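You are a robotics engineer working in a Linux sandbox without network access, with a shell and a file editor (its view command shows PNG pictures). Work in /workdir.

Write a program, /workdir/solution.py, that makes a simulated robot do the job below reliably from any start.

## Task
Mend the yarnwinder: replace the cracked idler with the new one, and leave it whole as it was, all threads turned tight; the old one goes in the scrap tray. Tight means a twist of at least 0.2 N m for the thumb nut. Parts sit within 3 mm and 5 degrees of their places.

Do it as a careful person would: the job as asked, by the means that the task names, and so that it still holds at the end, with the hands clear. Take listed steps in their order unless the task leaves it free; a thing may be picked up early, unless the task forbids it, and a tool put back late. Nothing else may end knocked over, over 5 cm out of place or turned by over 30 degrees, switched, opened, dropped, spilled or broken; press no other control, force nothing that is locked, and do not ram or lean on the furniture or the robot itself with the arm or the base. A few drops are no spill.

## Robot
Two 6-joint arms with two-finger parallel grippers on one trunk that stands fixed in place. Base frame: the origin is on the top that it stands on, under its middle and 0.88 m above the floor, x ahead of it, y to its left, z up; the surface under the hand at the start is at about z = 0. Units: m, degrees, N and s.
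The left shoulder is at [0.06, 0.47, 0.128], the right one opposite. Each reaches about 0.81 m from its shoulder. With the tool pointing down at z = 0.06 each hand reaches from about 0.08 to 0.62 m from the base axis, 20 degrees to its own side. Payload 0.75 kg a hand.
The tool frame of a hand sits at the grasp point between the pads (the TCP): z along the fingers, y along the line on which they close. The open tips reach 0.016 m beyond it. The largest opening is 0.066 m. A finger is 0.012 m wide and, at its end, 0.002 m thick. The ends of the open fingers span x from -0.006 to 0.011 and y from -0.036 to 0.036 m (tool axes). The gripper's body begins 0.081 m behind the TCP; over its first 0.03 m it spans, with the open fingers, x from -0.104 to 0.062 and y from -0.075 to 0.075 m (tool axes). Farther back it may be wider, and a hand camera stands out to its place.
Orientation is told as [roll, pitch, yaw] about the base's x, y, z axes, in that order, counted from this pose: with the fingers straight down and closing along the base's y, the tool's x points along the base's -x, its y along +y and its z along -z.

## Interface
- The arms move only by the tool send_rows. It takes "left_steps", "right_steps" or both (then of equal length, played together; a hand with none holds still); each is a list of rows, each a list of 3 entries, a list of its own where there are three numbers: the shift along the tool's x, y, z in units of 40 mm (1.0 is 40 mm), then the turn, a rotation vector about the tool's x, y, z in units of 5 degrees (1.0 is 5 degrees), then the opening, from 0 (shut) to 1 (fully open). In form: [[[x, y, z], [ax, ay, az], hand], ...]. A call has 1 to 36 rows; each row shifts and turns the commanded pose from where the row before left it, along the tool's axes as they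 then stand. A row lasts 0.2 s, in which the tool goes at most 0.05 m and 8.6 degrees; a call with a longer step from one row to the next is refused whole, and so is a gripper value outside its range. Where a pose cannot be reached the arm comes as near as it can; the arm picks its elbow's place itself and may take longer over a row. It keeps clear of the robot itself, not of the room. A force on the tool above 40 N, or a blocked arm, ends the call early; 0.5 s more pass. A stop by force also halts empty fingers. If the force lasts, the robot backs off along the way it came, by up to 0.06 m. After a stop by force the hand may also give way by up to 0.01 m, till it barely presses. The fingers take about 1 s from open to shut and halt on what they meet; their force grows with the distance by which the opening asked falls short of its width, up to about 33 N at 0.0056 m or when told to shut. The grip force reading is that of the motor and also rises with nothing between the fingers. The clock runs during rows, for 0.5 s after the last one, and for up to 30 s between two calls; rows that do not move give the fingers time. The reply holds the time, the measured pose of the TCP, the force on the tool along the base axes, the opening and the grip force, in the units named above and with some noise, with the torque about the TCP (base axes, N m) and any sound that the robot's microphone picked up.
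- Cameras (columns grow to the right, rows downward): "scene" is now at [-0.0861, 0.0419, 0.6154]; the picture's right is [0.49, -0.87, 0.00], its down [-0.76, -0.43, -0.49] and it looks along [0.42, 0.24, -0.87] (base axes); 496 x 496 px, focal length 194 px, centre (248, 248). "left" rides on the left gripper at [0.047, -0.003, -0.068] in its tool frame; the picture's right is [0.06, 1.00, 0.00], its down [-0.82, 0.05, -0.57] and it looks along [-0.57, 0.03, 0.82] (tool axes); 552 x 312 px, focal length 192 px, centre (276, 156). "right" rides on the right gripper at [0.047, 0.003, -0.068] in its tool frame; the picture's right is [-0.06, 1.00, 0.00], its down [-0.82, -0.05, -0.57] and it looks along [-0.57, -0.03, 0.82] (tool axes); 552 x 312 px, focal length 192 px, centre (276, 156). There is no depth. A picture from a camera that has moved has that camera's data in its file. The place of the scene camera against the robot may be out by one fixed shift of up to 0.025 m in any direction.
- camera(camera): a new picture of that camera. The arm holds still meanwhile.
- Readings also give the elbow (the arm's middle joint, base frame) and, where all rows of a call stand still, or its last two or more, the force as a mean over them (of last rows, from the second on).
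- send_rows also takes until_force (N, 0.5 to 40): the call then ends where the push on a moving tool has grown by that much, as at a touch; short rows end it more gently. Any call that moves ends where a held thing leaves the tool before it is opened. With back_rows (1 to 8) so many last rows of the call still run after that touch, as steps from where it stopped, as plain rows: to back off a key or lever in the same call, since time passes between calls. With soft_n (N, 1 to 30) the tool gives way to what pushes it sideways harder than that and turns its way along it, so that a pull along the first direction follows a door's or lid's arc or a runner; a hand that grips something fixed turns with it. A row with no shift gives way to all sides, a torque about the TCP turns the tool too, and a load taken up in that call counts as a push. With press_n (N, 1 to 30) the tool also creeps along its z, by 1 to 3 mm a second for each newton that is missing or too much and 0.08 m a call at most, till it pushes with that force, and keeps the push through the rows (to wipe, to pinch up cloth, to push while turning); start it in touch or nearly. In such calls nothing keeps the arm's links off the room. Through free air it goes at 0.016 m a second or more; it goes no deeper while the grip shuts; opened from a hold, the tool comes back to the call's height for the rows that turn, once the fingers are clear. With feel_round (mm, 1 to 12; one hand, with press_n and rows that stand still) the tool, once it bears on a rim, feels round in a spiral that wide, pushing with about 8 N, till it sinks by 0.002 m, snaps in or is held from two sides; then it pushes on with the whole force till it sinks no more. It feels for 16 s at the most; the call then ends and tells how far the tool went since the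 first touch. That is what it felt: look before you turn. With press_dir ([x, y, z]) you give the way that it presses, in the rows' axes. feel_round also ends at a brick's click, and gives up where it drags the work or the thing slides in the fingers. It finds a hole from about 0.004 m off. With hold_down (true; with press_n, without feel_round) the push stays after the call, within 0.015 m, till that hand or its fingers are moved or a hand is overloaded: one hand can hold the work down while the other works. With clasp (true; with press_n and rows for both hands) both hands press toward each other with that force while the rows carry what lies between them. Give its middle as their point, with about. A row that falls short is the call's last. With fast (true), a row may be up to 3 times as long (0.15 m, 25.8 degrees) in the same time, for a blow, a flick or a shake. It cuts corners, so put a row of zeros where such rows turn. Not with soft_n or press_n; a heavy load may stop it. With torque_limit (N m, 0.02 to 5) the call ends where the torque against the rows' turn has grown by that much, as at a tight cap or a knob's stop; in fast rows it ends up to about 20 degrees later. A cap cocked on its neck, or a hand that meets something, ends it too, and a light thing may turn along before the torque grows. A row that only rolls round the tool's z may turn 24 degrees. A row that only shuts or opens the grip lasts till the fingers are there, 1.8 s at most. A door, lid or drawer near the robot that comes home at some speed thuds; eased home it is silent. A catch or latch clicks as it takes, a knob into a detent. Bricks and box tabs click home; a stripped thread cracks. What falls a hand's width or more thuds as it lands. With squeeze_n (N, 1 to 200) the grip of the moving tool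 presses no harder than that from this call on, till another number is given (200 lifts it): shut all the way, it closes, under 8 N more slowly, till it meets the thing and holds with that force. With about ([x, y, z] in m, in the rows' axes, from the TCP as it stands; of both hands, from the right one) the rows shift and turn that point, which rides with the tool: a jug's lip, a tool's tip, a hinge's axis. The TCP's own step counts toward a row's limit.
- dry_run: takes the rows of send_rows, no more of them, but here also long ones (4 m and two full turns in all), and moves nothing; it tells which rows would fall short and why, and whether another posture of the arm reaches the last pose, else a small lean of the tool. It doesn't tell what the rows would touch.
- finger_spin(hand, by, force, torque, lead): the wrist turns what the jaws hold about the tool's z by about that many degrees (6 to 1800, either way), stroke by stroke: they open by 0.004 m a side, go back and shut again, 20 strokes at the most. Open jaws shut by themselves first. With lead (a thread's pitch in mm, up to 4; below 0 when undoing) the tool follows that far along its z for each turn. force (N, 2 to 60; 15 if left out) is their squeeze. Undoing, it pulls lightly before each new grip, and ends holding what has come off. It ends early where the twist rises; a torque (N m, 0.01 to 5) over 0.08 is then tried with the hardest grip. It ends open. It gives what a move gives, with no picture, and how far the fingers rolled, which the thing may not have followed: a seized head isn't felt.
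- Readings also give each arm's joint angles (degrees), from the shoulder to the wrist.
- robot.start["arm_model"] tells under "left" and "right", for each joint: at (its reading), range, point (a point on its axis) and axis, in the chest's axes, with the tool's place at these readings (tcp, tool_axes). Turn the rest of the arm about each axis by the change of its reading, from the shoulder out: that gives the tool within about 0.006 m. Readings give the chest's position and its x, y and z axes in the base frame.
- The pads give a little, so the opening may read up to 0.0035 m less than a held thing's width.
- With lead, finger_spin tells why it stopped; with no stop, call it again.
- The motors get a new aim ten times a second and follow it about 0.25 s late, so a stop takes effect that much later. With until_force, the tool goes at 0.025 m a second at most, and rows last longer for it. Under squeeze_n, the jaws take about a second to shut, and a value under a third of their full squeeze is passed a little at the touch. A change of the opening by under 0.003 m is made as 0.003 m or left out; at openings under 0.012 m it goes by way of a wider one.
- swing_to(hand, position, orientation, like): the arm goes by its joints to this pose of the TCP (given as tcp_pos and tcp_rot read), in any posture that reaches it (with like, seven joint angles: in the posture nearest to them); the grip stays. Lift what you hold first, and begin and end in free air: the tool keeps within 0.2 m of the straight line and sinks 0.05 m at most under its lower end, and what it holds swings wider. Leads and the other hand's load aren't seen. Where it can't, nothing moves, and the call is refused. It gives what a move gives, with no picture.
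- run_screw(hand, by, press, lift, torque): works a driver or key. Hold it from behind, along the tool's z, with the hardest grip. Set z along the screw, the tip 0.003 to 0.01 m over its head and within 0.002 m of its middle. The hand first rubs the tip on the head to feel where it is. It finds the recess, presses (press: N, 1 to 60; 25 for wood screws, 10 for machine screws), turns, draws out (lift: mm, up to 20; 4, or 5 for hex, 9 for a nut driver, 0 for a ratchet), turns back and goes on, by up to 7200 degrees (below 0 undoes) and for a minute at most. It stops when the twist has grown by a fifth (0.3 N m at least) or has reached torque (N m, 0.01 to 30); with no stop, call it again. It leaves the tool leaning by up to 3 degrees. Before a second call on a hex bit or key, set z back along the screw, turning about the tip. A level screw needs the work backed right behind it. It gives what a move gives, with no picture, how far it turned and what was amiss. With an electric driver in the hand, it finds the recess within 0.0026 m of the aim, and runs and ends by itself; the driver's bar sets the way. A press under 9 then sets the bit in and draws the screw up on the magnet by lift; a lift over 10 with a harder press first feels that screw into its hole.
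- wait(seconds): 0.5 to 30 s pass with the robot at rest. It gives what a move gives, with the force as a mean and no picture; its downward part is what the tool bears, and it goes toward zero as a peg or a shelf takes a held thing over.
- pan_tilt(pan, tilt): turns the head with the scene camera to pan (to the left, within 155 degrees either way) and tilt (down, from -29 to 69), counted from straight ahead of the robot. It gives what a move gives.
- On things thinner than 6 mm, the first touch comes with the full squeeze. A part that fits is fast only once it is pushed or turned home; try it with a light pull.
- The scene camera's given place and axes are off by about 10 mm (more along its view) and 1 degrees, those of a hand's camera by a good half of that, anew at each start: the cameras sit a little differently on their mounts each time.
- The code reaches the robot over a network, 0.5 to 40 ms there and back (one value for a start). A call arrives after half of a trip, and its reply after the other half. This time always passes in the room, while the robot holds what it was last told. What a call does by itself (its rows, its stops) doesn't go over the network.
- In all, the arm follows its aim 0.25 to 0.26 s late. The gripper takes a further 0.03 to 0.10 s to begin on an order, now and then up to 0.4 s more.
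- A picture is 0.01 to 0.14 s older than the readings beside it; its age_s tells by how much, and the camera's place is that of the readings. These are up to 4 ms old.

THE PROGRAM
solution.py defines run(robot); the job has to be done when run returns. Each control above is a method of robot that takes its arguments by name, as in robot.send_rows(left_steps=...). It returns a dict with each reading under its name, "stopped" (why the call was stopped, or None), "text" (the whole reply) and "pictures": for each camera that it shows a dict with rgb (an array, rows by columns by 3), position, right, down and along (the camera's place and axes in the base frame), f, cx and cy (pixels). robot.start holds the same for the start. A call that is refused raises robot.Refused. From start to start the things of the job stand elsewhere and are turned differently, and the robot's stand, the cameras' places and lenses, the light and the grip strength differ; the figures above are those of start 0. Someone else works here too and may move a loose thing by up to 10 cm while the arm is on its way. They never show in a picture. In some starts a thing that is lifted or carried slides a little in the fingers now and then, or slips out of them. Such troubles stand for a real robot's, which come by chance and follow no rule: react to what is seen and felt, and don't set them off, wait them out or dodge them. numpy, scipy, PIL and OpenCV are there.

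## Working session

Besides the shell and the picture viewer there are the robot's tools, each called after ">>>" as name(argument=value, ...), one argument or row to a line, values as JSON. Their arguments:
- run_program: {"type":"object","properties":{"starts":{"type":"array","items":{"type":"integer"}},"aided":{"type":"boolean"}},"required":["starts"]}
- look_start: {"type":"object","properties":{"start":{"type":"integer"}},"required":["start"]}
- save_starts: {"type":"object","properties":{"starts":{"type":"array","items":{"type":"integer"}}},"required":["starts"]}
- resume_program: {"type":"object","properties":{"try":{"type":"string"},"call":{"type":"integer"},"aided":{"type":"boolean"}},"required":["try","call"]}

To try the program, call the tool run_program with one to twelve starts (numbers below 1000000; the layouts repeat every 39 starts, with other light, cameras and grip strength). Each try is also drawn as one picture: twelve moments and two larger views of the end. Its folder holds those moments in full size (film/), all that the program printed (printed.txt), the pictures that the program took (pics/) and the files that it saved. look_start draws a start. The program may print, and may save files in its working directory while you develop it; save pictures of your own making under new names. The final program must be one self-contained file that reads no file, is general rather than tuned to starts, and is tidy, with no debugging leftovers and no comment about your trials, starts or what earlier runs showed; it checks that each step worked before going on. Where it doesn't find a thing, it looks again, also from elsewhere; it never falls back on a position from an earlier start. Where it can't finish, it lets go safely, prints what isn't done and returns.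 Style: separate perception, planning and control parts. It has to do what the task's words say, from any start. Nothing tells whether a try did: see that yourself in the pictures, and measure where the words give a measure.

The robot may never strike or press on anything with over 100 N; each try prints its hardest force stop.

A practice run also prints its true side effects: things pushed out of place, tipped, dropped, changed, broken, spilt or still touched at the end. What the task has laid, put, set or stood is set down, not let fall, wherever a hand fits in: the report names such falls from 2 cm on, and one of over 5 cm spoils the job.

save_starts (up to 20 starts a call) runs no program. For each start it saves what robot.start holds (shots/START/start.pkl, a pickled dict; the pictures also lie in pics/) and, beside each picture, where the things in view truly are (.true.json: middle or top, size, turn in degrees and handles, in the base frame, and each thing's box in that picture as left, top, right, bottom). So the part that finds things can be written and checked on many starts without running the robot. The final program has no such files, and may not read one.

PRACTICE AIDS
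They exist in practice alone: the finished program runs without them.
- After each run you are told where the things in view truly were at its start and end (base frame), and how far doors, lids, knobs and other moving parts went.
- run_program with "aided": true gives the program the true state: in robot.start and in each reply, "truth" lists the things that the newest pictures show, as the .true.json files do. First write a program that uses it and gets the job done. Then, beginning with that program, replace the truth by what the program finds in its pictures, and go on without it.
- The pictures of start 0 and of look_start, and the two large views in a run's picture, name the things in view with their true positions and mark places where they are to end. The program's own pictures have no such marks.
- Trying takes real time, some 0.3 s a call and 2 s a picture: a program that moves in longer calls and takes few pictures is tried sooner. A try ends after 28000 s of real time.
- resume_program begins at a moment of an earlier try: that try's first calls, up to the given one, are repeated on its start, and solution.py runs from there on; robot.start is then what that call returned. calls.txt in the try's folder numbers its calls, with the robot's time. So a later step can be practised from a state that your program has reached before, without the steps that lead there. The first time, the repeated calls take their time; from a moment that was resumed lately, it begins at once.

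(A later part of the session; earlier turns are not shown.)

```bash
cd /workdir && wc -l src/*.py && sed -n 1,420p solution.py
```

```text
  146 src/a_geometry.py
  178 src/b_models.py
  130 src/c_pictures.py
  233 src/d_world.py
  189 src/e_lookout.py
  187 src/f_planner.py
  122 src/g_arm.py
  457 src/h_job.py
 1642 total
"""Mends the yarnwinder with the left arm.

The thumb nut comes off, the wheel cover is lifted together with the wheels, crank and cone (the
"works") and stood on the scrap tray, the idlers are swapped, and all goes back in reverse order.

Lengths are in mm and poses are 4 x 4 matrices. The winder's frame has its origin on the table under
the idler's stud, with x toward the cone.
"""
import contextlib
import itertools
from collections import namedtuple

import cv2
import numpy as np
from scipy.spatial import ConvexHull
from scipy.spatial.transform import Rotation


class Failed(Exception):
    """A step could not be done."""


class Upset(Failed):
    """Something is not as expected, and the step has to begin anew."""


# ======================================================================================================
# Geometry
# ======================================================================================================

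FINGERS_DOWN = np.diag([-1.0, 1.0, -1.0, 1.0])


def frame(rot=np.eye(3), pos=(0, 0, 0)):
    pose = np.eye(4)
    pose[:3, :3], pose[:3, 3] = rot, pos
    return pose


def flat(x=0, y=0, z=0, yaw=0):
    cos, sin = np.cos(np.radians(yaw)), np.sin(np.radians(yaw))
    return frame([[cos, -sin, 0], [sin, cos, 0], [0, 0, 1]], (x, y, z))


def leant(angle):
    """A pose with its z leaning toward x."""
    return frame(Rotation.from_euler("y", angle, degrees=True).as_matrix())


def yaw_of(pose):
    return np.degrees(np.arctan2(pose[1, 0], pose[0, 0]))


def lean_of(tool):
    """How far the hand leans the way its camera looks."""
    return np.degrees(np.arcsin(np.clip(tool[2, 0], -1, 1)))


def levelled(pose):
    """The pose on the table right under this one."""
    return flat(pose[0, 3], pose[1, 3], 0, yaw_of(pose))


def above(place, z, x=0, y=0, yaw=0, lean=0):
    """Tool pose with the fingers down over a place; the camera looks along the place's x."""
    return place @ flat(x, y, z, yaw) @ leant(lean) @ FINGERS_DOWN


def place_under(tool):
    return levelled(tool @ FINGERS_DOWN)


def wrapped(angle):
    return (angle + 180) % 360 - 180


def inverse(pose):
    return frame(pose[:3, :3].T, -pose[:3, :3].T @ pose[:3, 3])


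def carried(pose, points):
    return np.asarray(points) @ pose[:3, :3].T + pose[:3, 3]


def turn_of(rot):
    return Rotation.from_matrix(rot).as_rotvec()


def nudged(pose, step):
    """The pose after a shift and a turn (rotation vector) in its own axes."""
    return pose @ frame(Rotation.from_rotvec(step[3:]).as_matrix(), step[:3])


def step_between(start, end):
    change = inverse(start) @ end
    return np.r_[change[:3, 3], turn_of(change[:3, :3])]


def line_between(start, end, shift, turn=5.0):
    """Poses on the straight way to end, at most shift mm and turn degrees apart."""
    step = step_between(start, end)
    count = int(np.ceil(max(1, np.linalg.norm(step[:3]) / shift, np.degrees(np.linalg.norm(step[3:])) / turn)))
    return [nudged(start, step * k / count) for k in range(1, count + 1)]


def grid(xs, ys):
    return np.stack(np.meshgrid(xs, ys), -1).reshape(-1, 2)


class Chain:
    """Kinematics of one arm."""

    JOINTS = [0, 1, 3, 4, 5, 6]

    def __init__(self, model, chest):
        self.rest = np.radians(model["at"])[self.JOINTS]
        self.points = 1000 * (np.array(model["point"])[self.JOINTS] + chest)
        self.axes = np.array(model["axis"], float)[self.JOINTS]
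        self.axes /= np.linalg.norm(self.axes, axis=1, keepdims=True)
        self.tool = frame(Rotation.from_matrix(np.transpose(model["tool_axes"])).as_matrix(),
                          1000 * (np.array(model["tcp"]) + chest))

    def forward(self, joints):
        """The tool's pose, and each joint's twist (velocity at the origin, axis) as a column."""
        link, twists = np.eye(4), []
        turns = Rotation.from_rotvec(self.axes * (joints - self.rest)[:, None]).as_matrix()
        for point, axis, turn in zip(self.points, self.axes, turns):
            twists.append((carried(link, point), link[:3, :3] @ axis))
            link = link @ frame(turn, point - turn @ point)
        points, axes = np.transpose(twists, (1, 0, 2))
        return link @ self.tool, np.c_[np.cross(points, axes), axes].T

    def pose(self, joints):
        return self.forward(joints)[0]

    def solve(self, goal, joints):
        for _ in range(30):
            pose, twists = self.forward(joints)
            turn = turn_of(goal[:3, :3] @ pose[:3, :3].T)
            step = np.linalg.solve(twists, np.r_[goal[:3, 3] - pose[:3, 3] - np.cross(turn, pose[:3, 3]), turn])
            joints = joints + step / max(1, 3 * np.abs(step).max())
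            if np.abs(step).max() < 1e-5:
                return joints
        raise Upset("a pose is out of the arm's reach")


# ======================================================================================================
# Perception: shapes and colours of the things
# ======================================================================================================

PAINTS = {
    "any": (128, 128, 128), "table": (95, 165, 152), "base": (64, 100, 118), "base side": (46, 84, 96),
    "cover": (163, 174, 145), "cover side": (126, 143, 116), "cone": (146, 164, 147), "red": (160, 68, 66),
    "red side": (96, 45, 40), "knob": (150, 145, 100), "brass": (100, 84, 32), "black": (34, 42, 38),
    "hole": (62, 68, 54), "white": (195, 216, 201), "brown": (82, 69, 49), "yellow": (172, 173, 116),
    "tray": (108, 51, 49), "brass side": (92, 92, 44),
}
SCATTER = {"brass": (1.4, 2.5, 1.6), "brass side": (2, 2, 1.8)}     # where a paint varies more than most
PAINT = {name: index for index, name in enumerate(PAINTS)}


class Hull:
    """A convex solid. Its lines, pairs of end points, are the edges to look for in a picture."""

    rough = 0.15            # how far its edges may lie off the true ones

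    def __init__(self, corners, side, top=None, lines=()):
        self.corners, self.lines = np.array(corners, float), np.array(lines, float).reshape(-1, 2, 3)
        self.planes = np.unique(ConvexHull(self.corners).equations.round(6), axis=0)
        self.side, self.top = PAINT[side], PAINT[top or side]

    def hit(self, eye, rays):
        slope = rays @ self.planes[:, :3].T
        depth = -(self.planes[:, :3] @ eye + self.planes[:, 3]) / np.where(slope == 0, 1e-12, slope)
        entry = np.where(slope < 0, depth, -np.inf)
        near, far = entry.max(1), np.where(slope >= 0, depth, np.inf).min(1)
        paint = np.where(self.planes[entry.argmax(1), 2] > 0.7, self.top, self.side)
        return np.where((near < far) & (near > 0), near, np.inf), paint

    def edges(self, eye, spacing):
        """Points on the edges, each with its tangent."""
        return np.vstack([np.zeros((0, 6))] + [points_along(start, end, spacing) for start, end in self.lines])


class Round:
    """An upright cylinder or cone frustum. edges names those to look for: foot, top and sides."""

    def __init__(self, x, heights, radii, side, top=None, edges="foot top sides", rough=Hull.rough):
        self.rough = rough
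        self.x, self.heights, self.radii = x, np.array(heights, float), np.ones(2) * radii
        self.side, self.top, self.sought = PAINT[side], PAINT[top or side], edges.split()
        self.taper = (self.radii[1] - self.radii[0]) / (self.heights[1] - self.heights[0])
        self.corners = np.vstack([self.rim(end, 12)[:, :3] for end in (0, 1)])

    def rim(self, end, count):
        angles = np.arange(count) * 2 * np.pi / count
        cos, sin, radius = np.cos(angles), np.sin(angles), self.radii[end]
        return np.c_[self.x + radius * cos, radius * sin, np.full(count, self.heights[end]), -sin, cos, 0 * cos]

    def hit(self, eye, rays):
        off, radius = eye[:2] - (self.x, 0), self.radii[0] + self.taper * (eye[2] - self.heights[0])
        a = (rays[:, :2] ** 2).sum(1) - (self.taper * rays[:, 2]) ** 2
        b = rays[:, :2] @ off - radius * self.taper * rays[:, 2]
        end = int(eye[2] > self.heights[1])
        with np.errstate(all="ignore"):
            wall = (-b - np.sqrt(b * b - a * (off @ off - radius ** 2))) / a
            z = eye[2] + wall * rays[:, 2]
            wall = np.where((wall > 0) & (z >= self.heights[0]) & (z <= self.heights[1]), wall, np.inf)
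            cap = (self.heights[end] - eye[2]) / rays[:, 2]
            inside = np.linalg.norm(off + cap[:, None] * rays[:, :2], axis=1) < self.radii[end]
            cap = np.where(inside & (cap > 0), cap, np.inf)
        return np.minimum(wall, cap), np.where(cap < wall, self.top, self.side)

    def edges(self, eye, spacing):
        """Points on the rims and on the outline as seen from eye, each with its tangent."""
        found = [self.rim(end, max(12, int(2 * np.pi * self.radii[end] / spacing)))
                 for end, name in enumerate(("foot", "top")) if name in self.sought]
        off, radius = eye[:2] - (self.x, 0), self.radii[0] + self.taper * (eye[2] - self.heights[0])
        if "sides" in self.sought and np.linalg.norm(off) > abs(radius):
            for angle in np.arctan2(off[1], off[0]) + np.array([-1, 1]) * np.arccos(radius / np.linalg.norm(off)):
                ends = np.c_[self.x + self.radii * np.cos(angle), self.radii * np.sin(angle), self.heights]
                found.append(points_along(*ends, spacing))
        return np.vstack([np.zeros((0, 6))] + found)


class Squashed:
    """A soft solid, pressed narrower along y."""

    def __init__(self, solid, factor):
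        self.solid, self.scale, self.rough = solid, np.array([1, factor, 1]), solid.rough
        self.corners = solid.corners * self.scale

    def hit(self, eye, rays):
        return self.solid.hit(eye / self.scale, rays / self.scale)

    def edges(self, eye, spacing):
        return self.solid.edges(eye / self.scale, spacing) * np.tile(self.scale, 2)


def points_along(start, end, spacing):
    count = max(1, int(np.linalg.norm(end - start) / spacing))
    return np.c_[start + np.outer((np.arange(count) + 0.5) / count, end - start), np.tile(end - start, (count, 1))]


def box(xs, ys, zs, side, top=None, lines=None):
    corners = list(itertools.product(xs, ys, zs))
    if lines is None:
        lines = [(corners[k], corners[k | bit]) for k in range(8) for bit in (1, 2, 4) if not k & bit]
    return Hull(corners, side, top, lines)


def spot(x, z, radius, paint):
    """A round patch or hole in a level face."""
    return Round(x, (z, z + 0.05), radius, paint, edges="top")


def idler_shape(tyre, hub):
    return [Round(0, (0, 1.1), (26, 27), tyre, edges=""), Round(0, (1.1, 14), 27, tyre),
            Round(0, (14, 15.5), (27, 25), tyre, edges=""), spot(0, 15.5, 18.5, hub), spot(0, 15.55, 5.6, "hole")]


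def tray_shape():
    solids = [box((-45, 45), (-32, 32), (0, TRAY_FLOOR), "tray", lines=())]
    for yaw in (0, 90, 180, 270):
        foot, rim, half = (36, 37.5, 48) if yaw % 180 else (49.4, 49.9, 35.5)
        faces = [(foot, 0), (rim, 28)]
        corners = [(x - inward, y, z) for x, z in faces for inward in (0, 4) for y in (-half, half)]
        lines = [((x, 10 - half, z), (x, half - 10, z)) for x, z in faces]
        solids.append(Hull(carried(flat(yaw=yaw), corners), "tray", lines=carried(flat(yaw=yaw), lines)))
    return solids


def finger_shape(width):
    """Both fingers in the tool's frame, at this opening."""
    blade = np.array([(6.2, -0.1, 16.85), (-3.5, -0.1, 16.85), (-26.9, 6.4, -47), (6.2, 2.2, 16.85),
                      (15.5, 22.8, -30), (-3.5, 2.2, 16.85), (-26.9, 25, -47), (15.5, 5, -30), (14, 7, -60),
                      (14, 25, -60)])
    knuckle = np.array([(x, y, z) for x, z in ((14, -28), (24, -41), (28, -50), (26, -60), (8, -60)) for y in (5, 24)])
    rail = np.array(list(itertools.product((-20, 20), (0, 75 - width / 2), (-81, -60))))
    solids = []
    for side in (-1, 1):
        corners, *others = [(part + (1.8, width / 2, 0)) * (1, side, 1) for part in (blade, knuckle, rail)]
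        solids.append(Hull(corners, "black", lines=corners[[(0, 1), (1, 2), (3, 4)], :]))
        solids += [Hull(part, "any") for part in others]
    return solids


DRIVE_X, SPINDLE_X = -55.4, 47.0    # the shafts, along the winder
BASE_TOP, IDLER_SEAT, STUD_TOP, COVER_FOOT, COVER_TOP = 24.0, 27.0, 66.5, 46.0, 55.0
SHAFT_FOOT, THREAD_TOP, STUD_SHOULDER, TRAY_FLOOR = 9.0, 62.3, 54.0, 4.0
SEATS = {"nut": THREAD_TOP, "old idler": IDLER_SEAT, "new idler": IDLER_SEAT}       # where they rest loose on the stud

SHAPES = {
    "base": [box((-109.5, 130.5), (-48, 48), (0, BASE_TOP), "base side", "base"),
             box((-101.2, -90), (-27, 27), (BASE_TOP, 45.8), "base side", "base"),
             box((79.1, 90.5), (-27, 27), (BASE_TOP, 45.8), "base side", "base"),
             spot(DRIVE_X, BASE_TOP, 4.4, "black"), spot(SPINDLE_X, BASE_TOP, 4.4, "black"),
             Round(0, (BASE_TOP, 26.2), 9, "brass", edges="foot top"),
             Round(0, (26.2, STUD_SHOULDER), 4, "any", edges=""),
             Round(0, (STUD_SHOULDER, STUD_TOP), 3, "any", edges=""),
             Round(115, (BASE_TOP, 100), 2, "any", edges=""), Round(115, (100, 117), 8, "any", edges="")],
    "cover": [box((-101.5, 90.5), (-27, 27), (COVER_FOOT, COVER_TOP), "cover side", "cover"),
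              spot(0, COVER_TOP, 5.7, "hole")],
    "crank": [Round(0, (SHAFT_FOOT, 27), 4, "any", edges=""), Round(0, (27, 43), 27, "any", edges=""),
              Round(0, (56, 86), 11, "red side", "red"), box((-55.5, 0), (-7, 7), (80, 86), "red side", "red"),
              Round(-47.5, (86, 115), 8.1, "knob", edges="sides")],
    "cone": [Round(0, (SHAFT_FOOT, 27), 4, "any", edges=""), Round(0, (27, 43), 19, "any", edges=""),
             Round(0, (57, 60), 24, "cone", edges="top"), Round(0, (60, 65), (24, 17.6), "cone", edges=""),
             Round(0, (65, 136), (17.6, 14.55), "cone"), Round(0, (136, 140.5), (14.55, 12.3), "cone", edges="top")],
    "nut": [Round(0, (0, 3.6), 9, "any", edges=""), Round(0, (3.6, 13.5), 13.4, "brass side", "brass", rough=0.6),
            Round(0, (13.5, 13.55), 4.3, "any", edges="")],
    "old idler": idler_shape("brown", "yellow"),
    "new idler": idler_shape("black", "white"),
    "tray": tray_shape(),
}

PERIODS = {"tray": 180, "nut": 1, "cone": 1, "old idler": 1, "new idler": 1}    # degrees; 1 for what is round

FULL_OPENING = 66.0
Grip = namedtuple("Grip", "x z width opening weight")   # the TCP in the thing's frame, the held width, the opening, N
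GRIPS = {"nut": Grip(0, 21, 26.5, 0.54, 0.5), "cover": Grip(-12.4, 61.5, 53, 1, 4.4), "crank": Grip(0, 88, 21, 0.6, 0),
         "old idler": Grip(1.6, 19.5, 50, 1, 0.4), "new idler": Grip(1.6, 19.5, 50, 1, 0.4)}


# ======================================================================================================
# Perception: pictures
# ======================================================================================================

GAMMA = 2.2


def shade(rgb):
    """Two hue numbers and a brightness, each in units of its usual scatter on one paint."""
    log = np.log(np.asarray(rgb, np.float32) + 25)
    return np.stack([(log[..., 0] - log[..., 1]) / 0.17, (log[..., 2] - log[..., 1]) / 0.09, log.mean(-1) / 0.35], -1)


SHADES = shade(list(PAINTS.values()))
SCATTERS = np.array([SCATTER.get(name, (1, 1, 1)) for name in PAINTS])


def misfit(shades, paints):
    return (((shades - SHADES[paints]) / SCATTERS[paints]) ** 2).sum(-1) / 2


def bare(shades):
    """Where the shades are those of the table top."""
    return (np.abs(shades - SHADES[PAINT["table"]]) < (1.6, 2.2, 1.5)).all(-1)


class Picture:
    """A picture, with its colours balanced on the table top."""

    def __init__(self, shot, camera):
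        self.camera, self.focal = camera, shot["f"]
        self.centre = np.array([shot["cx"], shot["cy"]]) - 0.5
        rgb = shot["rgb"].astype(np.float32)
        self.size = np.array(rgb.shape[1::-1])
        table = bare(shade(rgb))
        if table.mean() > 0.02:
            rgb *= (PAINTS["table"] / np.median(rgb[table], axis=0)).astype(np.float32)
        self.light, self.shades = (rgb / 255) ** GAMMA, shade(rgb)      # shades are NaN where the hand hides the view

    def pixels(self, points):
        return self.focal * points[..., :2] / np.maximum(points[..., 2:], 1) + self.centre

    def rays(self, pixels):
        return np.c_[(pixels - self.centre) / self.focal, np.ones(len(pixels))]

    def shows(self, pixels, border=0):
        return ((pixels >= border) & (pixels <= self.size - 1 - border)).all(-1)

    def shades_at(self, pixels):
        columns, rows = np.moveaxis(np.clip(pixels.round().astype(int), 0, self.size - 1), -1, 0)
        return self.shades[rows, columns]

    def match(self, points, paints):
        """Scores each row of points by how well the picture has their paints; rare paints count for more."""
        if len(paints) > 300:
            points, paints = points[:, ::2], paints[::2]
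        pixels = self.pixels(carried(inverse(self.camera.pose), points))
        scores = np.exp(-misfit(self.shades_at(pixels), paints))
        weights = 1 / np.sqrt(np.bincount(paints)[paints])
        return np.where(self.shows(pixels) & ~np.isnan(scores), scores, 0.2) @ weights / weights.sum()

    def find_edges(self, pixels, normals, paints, reach):
        """Seeks along each normal the border between the two paints: how far off it is, and how sure."""
        steps = np.arange(-np.ceil(reach.max()) - 3, np.ceil(reach.max()) + 3.1, 0.5)
        lines, across = pixels[:, None] + steps[:, None] * normals[:, None], normals[:, None, ::-1] * (1, -1)
        profile = sum(cv2.remap(self.light, (lines + k * across).astype(np.float32), None, cv2.INTER_LINEAR,
                                borderMode=cv2.BORDER_REPLICATE) for k in (-1, 0, 1)) / 3
        near, far, steps = profile[:, 1:-9], profile[:, 9:-1], steps[5:-5]
        change = np.linalg.norm(far - near, axis=-1, keepdims=True) + 1e-6
        slopes = profile[:, 4:] - profile[:, :-4]
        before, here, after = [(slopes[:, k:k + len(steps)] * (far - near) / change).sum(-1) for k in (2, 3, 4)]

        near, far = 255 * near ** (1 / GAMMA), 255 * far ** (1 / GAMMA)
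        contrast = np.maximum(np.linalg.norm(far - near, axis=-1) * here / change[..., 0], 0)
        near, far = shade(near), shade(far)
        match = 1 / (1 + misfit(near, paints[:, :1])) / (1 + misfit(far, paints[:, 1:]))
        expected = (SHADES[paints[:, 1]] - SHADES[paints[:, 0]])[:, None]
        sense = ((far - near) * expected).sum(-1) / (
            np.linalg.norm(far - near, axis=-1) * np.linalg.norm(expected, axis=-1) + 1e-9)
        score = contrast / (contrast + 15) * match * sense * np.exp(-0.5 * (steps / reach[:, None]) ** 2)
        score *= (here >= before) & (here > after) & (sense > 0.3) & (np.abs(steps) <= reach[:, None] + 0.5)

        best = np.arange(len(pixels)), score.argmax(1)
        offset = steps[best[1]] + 0.25 * (before - after)[best] / np.minimum((before + after - 2 * here)[best], -1e-6)
        weight = (score[best] > 0.04) * np.minimum(1, 4 * match[best]) / (1 + (20 / (contrast[best] + 1e-6)) ** 2)
        return np.where(weight > 0, offset, 0), weight


def cast(bodies, rays):
    """Depth, paint and body index (-1: none) where each ray first meets the (pose, solids) bodies."""
    depth, paint, index = np.full(len(rays), np.inf), np.full(len(rays), PAINT["table"]), np.full(len(rays), -1)
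    directions = rays / np.linalg.norm(rays, axis=1, keepdims=True)
    for number, (pose, solids) in enumerate(bodies):
        eye = inverse(pose)[:3, 3]
        for solid in solids:
            middle = solid.corners.mean(0)
```

```bash
cd /workdir && sed -n 420,880p solution.py
```

```text
            middle = solid.corners.mean(0)
            radius, middle = np.linalg.norm(solid.corners - middle, axis=1).max(), carried(pose, middle)
            near = np.flatnonzero(middle @ middle - (directions @ middle) ** 2 < radius ** 2)
            if len(near):
                hits, paints = solid.hit(eye, rays[near] @ pose[:3, :3])
                first = hits < depth[near]
                depth[near[first]], paint[near[first]], index[near[first]] = hits[first], paints[first], number
    return depth, paint, index


def visible_edges(picture, bodies, sought):
    """Edge points of the sought bodies that show clearly: body index, point, normal, paint on either side,
    and the roughness in pixels."""
    index, samples = [], []
    for number in sought:
        pose, solids = bodies[number]
        spacing = np.clip(np.linalg.norm(pose[:3, 3]) / 60, 1.5, 5)
        for solid in solids:
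            local = solid.edges(inverse(pose)[:3, 3], spacing)
            samples.append(np.c_[carried(pose, local[:, :3]), local[:, 3:] @ pose[:3, :3].T,
                                 np.full(len(local), solid.rough)])
            index += [number] * len(local)
    samples = np.vstack(samples)
    inside = (samples[:, 2] > 15) & picture.shows(picture.pixels(samples[:, :3]), 4)
    index, points, tangents = np.array(index)[inside], samples[inside, :3], samples[inside, 3:6]
    rough = samples[inside, 6] * picture.focal / points[:, 2]
    normals = (tangents[:, :2] * points[:, 2:] - points[:, :2] * tangents[:, 2:])[:, ::-1] * (-1, 1)
    normals /= np.linalg.norm(normals, axis=1, keepdims=True) + 1e-12
    probes = np.vstack([picture.pixels(points) + side * normals for side in (0, -0.7, 0.7, -2.5, 2.5)])
    depth, paint, _ = [part.reshape(5, -1) for part in cast(bodies, picture.rays(probes))]
    clear = (depth[0] > points[:, 2] - 2) & (paint[1] != paint[2]) & (paint[1:3] == paint[3:5]).all(0)
    clear &= (paint[1:3] != PAINT["any"]).all(0)
    return index[clear], points[clear], normals[clear], paint[1:3].T[clear], rough[clear]


# ======================================================================================================
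# Perception: where everything is
# ======================================================================================================

def spread(xy=0.0, z=0.0, tilt=0.0, yaw=0.0):
    """Standard deviations of a pose, from mm and degrees."""
    return np.array([xy, xy, z, *np.radians([tilt, tilt, yaw])])


class Thing:
    """A rigid part with its pose on a parent, or on the table where it has none."""

    def __init__(self, name, slot):
        self.name, self.slot, self.solids = name, slot, SHAPES.get(name, [])
        self.period, self.grip = PERIODS.get(name, 360), GRIPS.get(name)
        self.parent = self.local = None
        self.lean = 0                                   # of the hand, to take it
        self.edges_found = self.edges_sought = 0        # in the latest fit

    @property
    def known(self):
        return self.local is not None and (self.parent is None or self.parent.known)

    @property
    def pose(self):
        return self.local if self.parent is None else self.parent.pose @ self.local

    def seen_from(self, other):
        return inverse(other.pose) @ self.pose

    def rides_on(self, other):
        return self is other or self.parent is not None and self.parent.rides_on(other)


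def share(things):
    """What share of the things' edges the latest fit found."""
    return sum(thing.edges_found for thing in things) / max(12, sum(thing.edges_sought for thing in things))


class World:
    """A Kalman filter over the poses of the things and cameras and the errors of the arm's joints."""

    def __init__(self, chain, camera_mount, head_pose):
        names = ["hand", "camera", "head", *SHAPES]
        self.things = [Thing(name, slice(6 * k, 6 * k + 6)) for k, name in enumerate(names, 1)]
        (self.hand, self.camera, self.head, self.base, self.cover, self.crank, self.cone, self.nut,
         self.old, self.new, self.tray) = self.things
        self.chain, self.camera_mount, self.joints, self.width = chain, camera_mount, None, None
        self.bias, self.sag = np.zeros(6), np.zeros(6)      # joint errors; sag adds to them under the works
        self.covariance = np.zeros((6 * len(names) + 6,) * 2)
        self.loosen(self.hand, np.radians([1.5, 1.5, 1.5, 3, 3, 3]))
        self.covariance[:6, :6] = np.diag(np.radians([0.05, 0.4, 0.4, 0.2, 0.4, 0.1]) ** 2)
        self.put(self.camera, self.hand, camera_mount, spread())
        self.put(self.head, None, head_pose, spread(14, 14, 1, 1))

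    @property
    def held(self):
        return next((thing for thing in self.things if thing.parent is self.hand and thing is not self.camera), None)

    @property
    def laden(self):
        return self.held is self.cover

    @property
    def joint_error(self):
        return self.bias + self.laden * self.sag

    def arm_moved(self, joints, width):
        if self.joints is not None:
            moved = np.abs(joints - self.joints)
            self.loosen(self.hand, np.radians(0.15) * np.sqrt(moved + 0.5 * moved[1:5].max()))
        if width != self.width:
            self.hand.solids = finger_shape(width)
        for idler in (self.old, self.new):
            factor = min(1, (width + 1) / 54) if idler is self.held else 1
            idler.solids = [Squashed(solid, factor) for solid in SHAPES[idler.name]]
        self.joints, self.width = joints, width
        self.hand.local = self.chain.pose(joints + self.joint_error)

    def put(self, thing, parent, local, deviations):
        """Starts the estimate of a thing afresh."""
        thing.parent, thing.local = parent, local
        self.covariance[thing.slot] = self.covariance[:, thing.slot] = 0
        self.loosen(thing, deviations)

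    def attach(self, thing, parent, deviations):
        self.put(thing, parent, thing.seen_from(parent), deviations)

    def loosen(self, thing, deviations):
        self.covariance[thing.slot, thing.slot] += np.diag(np.square(deviations))

    def parts(self, thing):
        return [other for other in self.things if other.rides_on(thing)]

    def save(self):
        places = [(thing.parent, thing.local) for thing in self.things]
        return places, self.bias.copy(), self.sag.copy(), self.covariance.copy()

    def restore(self, saved):
        places, self.bias, self.sag, self.covariance = saved
        for thing, place in zip(self.things, places):
            thing.parent, thing.local = place

    @contextlib.contextmanager
    def supposing(self, thing, parent, local):
        saved = self.save()
        self.put(thing, parent, local, spread())
        yield
        self.restore(saved)

    def twists(self, thing):
        """How the thing moves with each of the filter's numbers."""
        twists = np.zeros((6, len(self.covariance)))
        while thing not in (None, self.hand):
            rot, pos = thing.pose[:3, :3], thing.pose[:3, 3]
            twists[:, thing.slot] = np.block([[rot, np.cross(pos, rot.T).T], [np.zeros((3, 3)), rot]])
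            thing = thing.parent
        if thing is self.hand:
            twists[:, thing.slot] = self.chain.forward(self.joints + self.joint_error)[1]
            twists[:, :6] = self.laden * twists[:, thing.slot]
        return twists

    def shift(self, step):
        self.sag += step[:6]
        self.bias += step[self.hand.slot]
        self.hand.local = self.chain.pose(self.joints + self.joint_error)
        for thing in self.things[1:]:
            if thing.known:
                thing.local = nudged(thing.local, step[thing.slot])

    def scene(self, camera):
        """The known things, and their (pose, solids) in the camera's frame."""
        things = [thing for thing in self.things if thing.known and thing.solids]
        return things, [(thing.seen_from(camera), thing.solids) for thing in things]

    def depths(self, picture):
        """For each pixel the depth of the nearest known thing, and whether that is the hand or its load."""
        things, bodies = self.scene(picture.camera)
        columns, rows = [np.arange(1, end, 3) for end in picture.size]
        depth, _, index = cast(bodies, picture.rays(grid(columns, rows)))
        own = np.array([thing.rides_on(self.hand) for thing in things] + [False])[index]
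        depth, own = [cv2.resize(part.reshape(len(rows), -1).astype(np.float32), tuple(picture.size.tolist()),
                                 interpolation=cv2.INTER_NEAREST) for part in (depth, own)]
        return cv2.erode(depth, np.ones((7, 7))), cv2.dilate(own, np.ones((7, 7))) > 0

    def fit(self, picture, sought, reaches=(12, 8, 5, 3, 2, 2)):
        """Corrects the estimates by the edges of the sought things."""
        gain = prior = self.covariance
        total = np.zeros(len(prior))
        for thing in sought:
            thing.edges_found = thing.edges_sought = 0
        for most in reaches:
            things, bodies = self.scene(picture.camera)
            index, points, normals, paints, rough = visible_edges(picture, bodies, [things.index(t) for t in sought])
            if not len(index):
                break
            eye = picture.camera.pose
            slope = np.c_[normals, -(normals * points[:, :2]).sum(1) / points[:, 2]] * picture.focal / points[:, 2:]
            slope = slope @ eye[:3, :3].T
            wrenches, jacobian = np.c_[slope, np.cross(carried(eye, points), slope)], np.zeros((len(index), len(prior)))
            for thing in sought:
                own = index == things.index(thing)
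                jacobian[own] = wrenches[own] @ (self.twists(thing) - self.twists(picture.camera))
            reach = rough + np.minimum(most, 2 + 3 * np.sqrt(np.maximum((jacobian @ prior * jacobian).sum(1), 0)))
            offsets, sureness = picture.find_edges(picture.pixels(points), normals, paints, reach)
            step = np.zeros(len(prior))
            for turn in range(4):
                scale = np.hypot(max(0.6, most / (3 + turn)), 2 * rough)
                weights = sureness / (1 + rough ** 2) / (1 + ((offsets - jacobian @ step) / scale) ** 2) ** 2
                information = jacobian.T @ (jacobian * weights[:, None])
                gain = np.linalg.solve(np.eye(len(prior)) + prior @ information, prior)
                step = gain @ (jacobian.T @ (weights * offsets) + information @ total) - total
            self.shift(step)
            total += step
            found = (sureness > 0.2) & (np.abs(offsets - jacobian @ step) < 0.8 + rough)
            for thing in sought:
                own = index == things.index(thing)
                thing.edges_found, thing.edges_sought = found[own].sum(), own.sum()
        self.covariance = (gain + gain.T) / 2

    def appearance(self, picture, thing, pose=None):
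        """Points of the thing, its riders and the table around it, as the camera should see them, with their paints.

        Given a pose, the thing is taken to stand there, and nothing else to hide it.
        """
        eye = picture.camera.pose
        things, bodies = self.scene(picture.camera)
        if pose is not None:
            things = [other for other in things if other.rides_on(thing)]
            bodies = [(inverse(eye) @ pose @ other.seen_from(thing), other.solids) for other in things]
        own = np.array([other.rides_on(thing) for other in things] + [False])
        corners = picture.pixels(np.vstack([carried(place, solid.corners) for (place, solids), mine in zip(bodies, own)
                                            for solid in solids if mine]))
        margin = picture.size / 2 * (pose is not None)
        low, high = np.clip([corners.min(0), corners.max(0)], -margin, picture.size + margin)
        step = max(np.sqrt(np.prod(high - low)) / 26, 0.5)
        columns, rows = [np.arange(start - 3 * step, end + 3 * step, step) for start, end in zip(low, high)]
        rays = picture.rays(grid(columns, rows))
        depth, paints, index = cast(bodies, rays)
        rays = rays @ eye[:3, :3].T
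        around = cv2.dilate(own[index].reshape(len(rows), -1).astype(np.uint8), np.ones((5, 5))).ravel() > 0
        around &= (index < 0) & (rays[:, 2] < 0) & (pose is None or pose[2, 3] == 0)
        keep = (own[index] | around) & (paints != PAINT["any"])
        depth = np.where(index < 0, -eye[2, 3] / np.minimum(rays[:, 2], -1e-6), depth)
        return eye[:3, 3] + (rays * depth[:, None])[keep], paints[keep]

    def agreement(self, picture, thing):
        """How well the colours agree, from 0 to 1, with the thing's being where it is thought to be."""
        points, paints = self.appearance(picture, thing)
        inside = picture.shows(picture.pixels(carried(inverse(picture.camera.pose), points)))
        return picture.match(points[None, inside], paints[inside])[0] if inside.sum() > 20 else 0.0

    def scan(self, picture, thing, centre, reach, step, yaws):
        """The best (score, pose) for the thing within reach of centre, at any of these yaws."""
        shifts = grid(*[np.arange(-reach, reach + 1e-6, step)] * 2)
        shifts, best = np.c_[shifts, np.zeros(len(shifts))], (0.0, flat(*centre))
        for yaw in yaws:
            points, paints = self.appearance(picture, thing, flat(*centre, yaw=yaw))
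            if len(points) > 20:
                scores = picture.match(points + shifts[:, None], paints)
                if scores.max() > best[0]:
                    best = scores.max(), flat(*(centre + shifts[scores.argmax()]), yaw=yaw)
        return best

    def search(self, picture, thing, centres, yaws, z=0):
        """The likeliest poses for a thing that stands at height z, within 60 mm of any of the centres."""
        rough = [self.scan(picture, thing, (x, y, z), 60, 4 if len(yaws) == 1 else 7.5, yaws) for x, y in centres]
        rough.sort(key=lambda found: -found[0])
        turns = [0] if len(yaws) == 1 else np.arange(-9, 10, 3)
        fine = [self.scan(picture, thing, pose[:3, 3], 9, 1.5, yaw_of(pose) + np.array(turns)) for _, pose in rough[:4]]
        return [pose for _, pose in sorted(fine, key=lambda found: -found[0])]


def plan_view(solids, origin, size, sign):
    """A raster of the solids' tops (sign 1) or undersides (sign -1); infinite where there is none."""
    image = np.full(size[::-1], -np.inf, np.float32)
    for corners in sorted(solids, key=lambda corners: (sign * corners[:, 2]).max()):
        outline = cv2.convexHull(((corners[:, :2] - origin) / Table.STEP).round().astype(np.int32))
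        cv2.fillConvexPoly(image, outline, float((sign * corners[:, 2]).max()))
    return sign * image


class Table:
    """A map of how high unknown things on the table can be, from the space that the pictures show to be empty."""

    STEP, ORIGIN, SIZE = 5, np.array([-100, -300]), np.array([160, 210])
    LEVELS = (240, 200, 160, 130, 100, 80, 60, 45, 30, 15, 0)
    MAST_RADIUS = 28        # the robot's own, at the origin

    def __init__(self):
        self.cells = self.ORIGIN + self.STEP * grid(*map(np.arange, self.SIZE))
        self.heights = np.full(len(self.cells), float(self.LEVELS[0]))

    def note(self, picture, world):
        depths = world.depths(picture)[0]
        clear = np.where(bare(picture.shades), np.inf, np.where(np.isinf(depths), 0, depths + 25))
        clear[np.isnan(picture.shades[..., 0])] = 0
        for z in self.LEVELS:
            points = carried(inverse(picture.camera.pose), np.c_[self.cells, np.full(len(self.cells), z)])
            pixels = picture.pixels(points)
            seen = np.flatnonzero(picture.shows(pixels) & (points[:, 2] > 20))
            columns, rows = pixels[seen].round().astype(int).T
            empty = seen[points[seen, 2] < clear[rows, columns]]
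            self.heights[empty] = np.minimum(self.heights[empty], z)
        self.heights[np.isfinite(self.known(world)).ravel()] = 0

    def known(self, world, without=None):
        """The tops of the known things that are not in the hand."""
        solids = [carried(thing.pose, solid.corners) for thing in world.things if thing.known
                  and not thing.rides_on(world.hand) and not thing.rides_on(without) for solid in thing.solids]
        return plan_view(solids, self.ORIGIN, self.SIZE, 1)

    def height(self, world, place, without):
        """The top of the known things at a place."""
        return self.known(world, without).ravel()[self.around(place, self.STEP)].max(initial=0)

    def around(self, place, radius):
        return np.linalg.norm(self.cells - place[:2, 3], axis=1) < radius

    def block(self, place, radius, height):
        """Notes that something unseen stands at a place."""
        near = self.around(place, radius)
        self.heights[near] = np.maximum(self.heights[near], height)

    def image(self, world, without=None):
        heights = np.where(np.linalg.norm(self.cells, axis=1) < self.MAST_RADIUS, self.LEVELS[0], self.heights)
        heights = heights.reshape(self.SIZE[::-1]).astype(np.float32)
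        return np.maximum(cv2.morphologyEx(heights, cv2.MORPH_OPEN, np.ones((3, 3))), self.known(world, without))


class Lookout:
    """Takes the pictures and keeps the world true to them."""

    TILES = grid(np.arange(120, 481, 120), np.arange(-60, 541, 120))
    STANDING, LEANING = spread(8, 0.1, 0.05, 5), spread(8, 8, 15, 5)        # of a thing just found

    def __init__(self, robot, world):
        self.robot, self.world, self.table = robot, world, Table()

    def begin(self):
        """Makes a first guess at each thing by the scene camera."""
        world = self.world
        world.put(world.cover, world.base, flat(), spread(0.3, 0.1, 0.1, 0.3))
        world.put(world.crank, world.cover, flat(DRIVE_X), spread(0.4, 0.2, 0.5, 10))
        world.put(world.cone, world.cover, flat(SPINDLE_X), spread(0.4, 0.2, 0.5))
        world.put(world.nut, world.base, flat(z=COVER_TOP), spread(0.1, 0.2))
        world.put(world.old, world.base, flat(z=IDLER_SEAT), spread(0.1))
        picture = Picture(self.robot.start["pictures"]["scene"], world.head)
        for thing in (world.base, world.tray, world.new):
            world.put(thing, None, flat(), self.STANDING)
            thing.local = world.search(picture, thing, self.TILES, np.arange(0, thing.period, 15))[0]

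    def map_from_head(self):
        """Adds the scene camera's first picture to the map, once the winder's true place tells that camera's error."""
        world = self.world
        picture = Picture(self.robot.start["pictures"]["scene"], world.head)
        true = world.base.pose
        seen = world.search(picture, world.base, true[None, :2, 3], yaw_of(true) + np.array([-4, 4]))[0]
        world.head.local = flat(*(true - seen)[:2, 3]) @ world.head.local
        saved = world.save()
        world.fit(picture, world.parts(world.base) + [world.tray, world.new], (4, 3, 2, 2))
        self.table.note(picture, world)
        world.restore(saved)

    def picture(self):
        """A new picture from the hand, in which a held thing is measured at once."""
        world = self.world
        picture = Picture(self.robot.camera(camera="left")["pictures"]["left"], world.camera)
        if world.held:
            self.measure_load(picture)
        picture.shades[world.depths(picture)[1]] = np.nan
        return picture

    def measure_load(self, picture):
        """Measures the held thing where it was in the fingers, or where it has slid to if that fits clearly better."""
        world, held, to_beat, best = self.world, self.world.held, 0.6, self.world.save()
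        for slack, reaches in ((0.4, (6, 4, 3, 2, 2)), (6, (30, 22, 16, 12, 8, 5, 3, 2, 2))):
            before = world.save()
            world.loosen(held, spread(slack, slack, slack, slack * (held.period > 1)))
            world.fit(picture, world.parts(held), reaches)
            if share([held]) > to_beat:
                to_beat, best = share([held]) + 0.1, world.save()
            world.restore(before)
        world.restore(best)

    def confirm(self, picture, thing, slack, least=0.55):
        """Corrects the estimate of a thing, if the picture shows it about where it is thought to be."""
        world, saved = self.world, self.world.save()
        world.loosen(thing, spread(slack, yaw=slack / 2 * (thing.period > 1)))
        world.fit(picture, world.parts(thing) + [world.hand] * (world.held is None))
        if share(world.parts(thing)) > least and world.agreement(picture, thing) > 0.33:
            self.table.note(picture, world)
            return True
        world.restore(saved)
        return False

    def winder_stayed(self, picture):
        """Whether the winder has stayed put, as far as the lifted thing leaves enough of it in view."""
        base = self.world.base
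        return self.confirm(picture, base, 0.5) or share(self.world.parts(base)) > 0.55 or base.edges_sought < 40

    def find_fingers(self, narrow, wide):
        """Measures the hand camera's place by the fingers in two (picture, opening) sights, which both have to fit."""
        world, best, to_beat = self.world, None, 0.55
        for offset in itertools.product((0, -7, 7), (0, -7, 7), (0, -12, 12)):
            world.put(world.camera, world.hand, world.camera_mount @ flat(*offset), spread(4.5, 7, 0.5, 0.5))
            shares = []
            for (picture, width), reaches in ((narrow, (25, 16, 12, 8, 5, 3, 2, 2)), (wide, (3, 2, 2))):
                world.arm_moved(world.joints, width)
                world.fit(picture, [world.hand], reaches)
                shares.append(share([world.hand]))
            if min(shares) > to_beat:
                best, to_beat = world.save(), min(shares) + 0.05
        if best:
            world.restore(best)
        return best is not None

    def find_crank(self):
        """Measures how the crank is turned."""
        world, picture, scores = self.world, self.picture(), {}
        for yaw in range(-180, 180, 10):
            world.crank.local = flat(DRIVE_X, yaw=yaw)
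            scores[yaw] = world.agreement(picture, world.crank)
        world.put(world.crank, world.cover, flat(DRIVE_X, yaw=max(scores, key=scores.get)), spread(0.4, 0.5, 0.5, 8))
        if not self.confirm(picture, world.base, 0.5) or share([world.crank]) < 0.5:
            raise Upset("the crank is not seen")

    def find(self, thing, anywhere):
        """Looks for a thing where it was, and then at each other likely place."""
        world, picture = self.world, self.picture()
        if self.confirm(picture, thing, 5):
            return True
        for guess in self.guesses(picture, thing, anywhere):
            saved = world.save()
            world.put(thing, *guess)
            if self.confirm(picture, thing, 0, 0.76 if thing.name in SEATS else 0.55):
                return True
            world.restore(saved)
        return False

    def guesses(self, picture, thing, anywhere):
        """Where a thing may have got to: nearby, on the stud, on or against other things, or, if so told, anywhere."""
        world, yaws = self.world, np.arange(0, thing.period, 15)
        near = thing.pose[:2, 3] + grid((-55, 55), (-55, 55))
        if len(yaws) > 1:
            near_yaws = yaw_of(thing.pose) + np.array([-15, 0, 15])
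            yield None, world.search(picture, thing, near, near_yaws)[0], self.STANDING
        poses = world.search(picture, thing, np.vstack([near] + [self.TILES] * anywhere), yaws)[:2]
        yield from ((None, pose, self.STANDING) for pose in poses)
        if thing.name in SEATS:
            taken = [SEATS.get(other.name) for other in world.things if other.parent is world.base]
            if SEATS[thing.name] not in taken:
                yield world.base, flat(z=SEATS[thing.name]), spread(0.3, 3, 0.3)
            for floor, z, xs in ((world.cover, COVER_TOP, (-50, 40)), (world.base, BASE_TOP, (-50, 70)),
                                 (world.tray, TRAY_FLOOR, (0,))):
                centres = carried(floor.pose, [(x, 0, z) for x in xs])
                poses += world.search(picture, thing, centres[:, :2], yaws, centres[0, 2])[:1]
                if self.table.height(world, poses[-1], thing) > centres[0, 2] - 3:
                    yield None, poses[-1], self.STANDING
            yield from ((None, pose, self.LEANING) for pose in poses)


# ======================================================================================================
# Planning
# ======================================================================================================
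```

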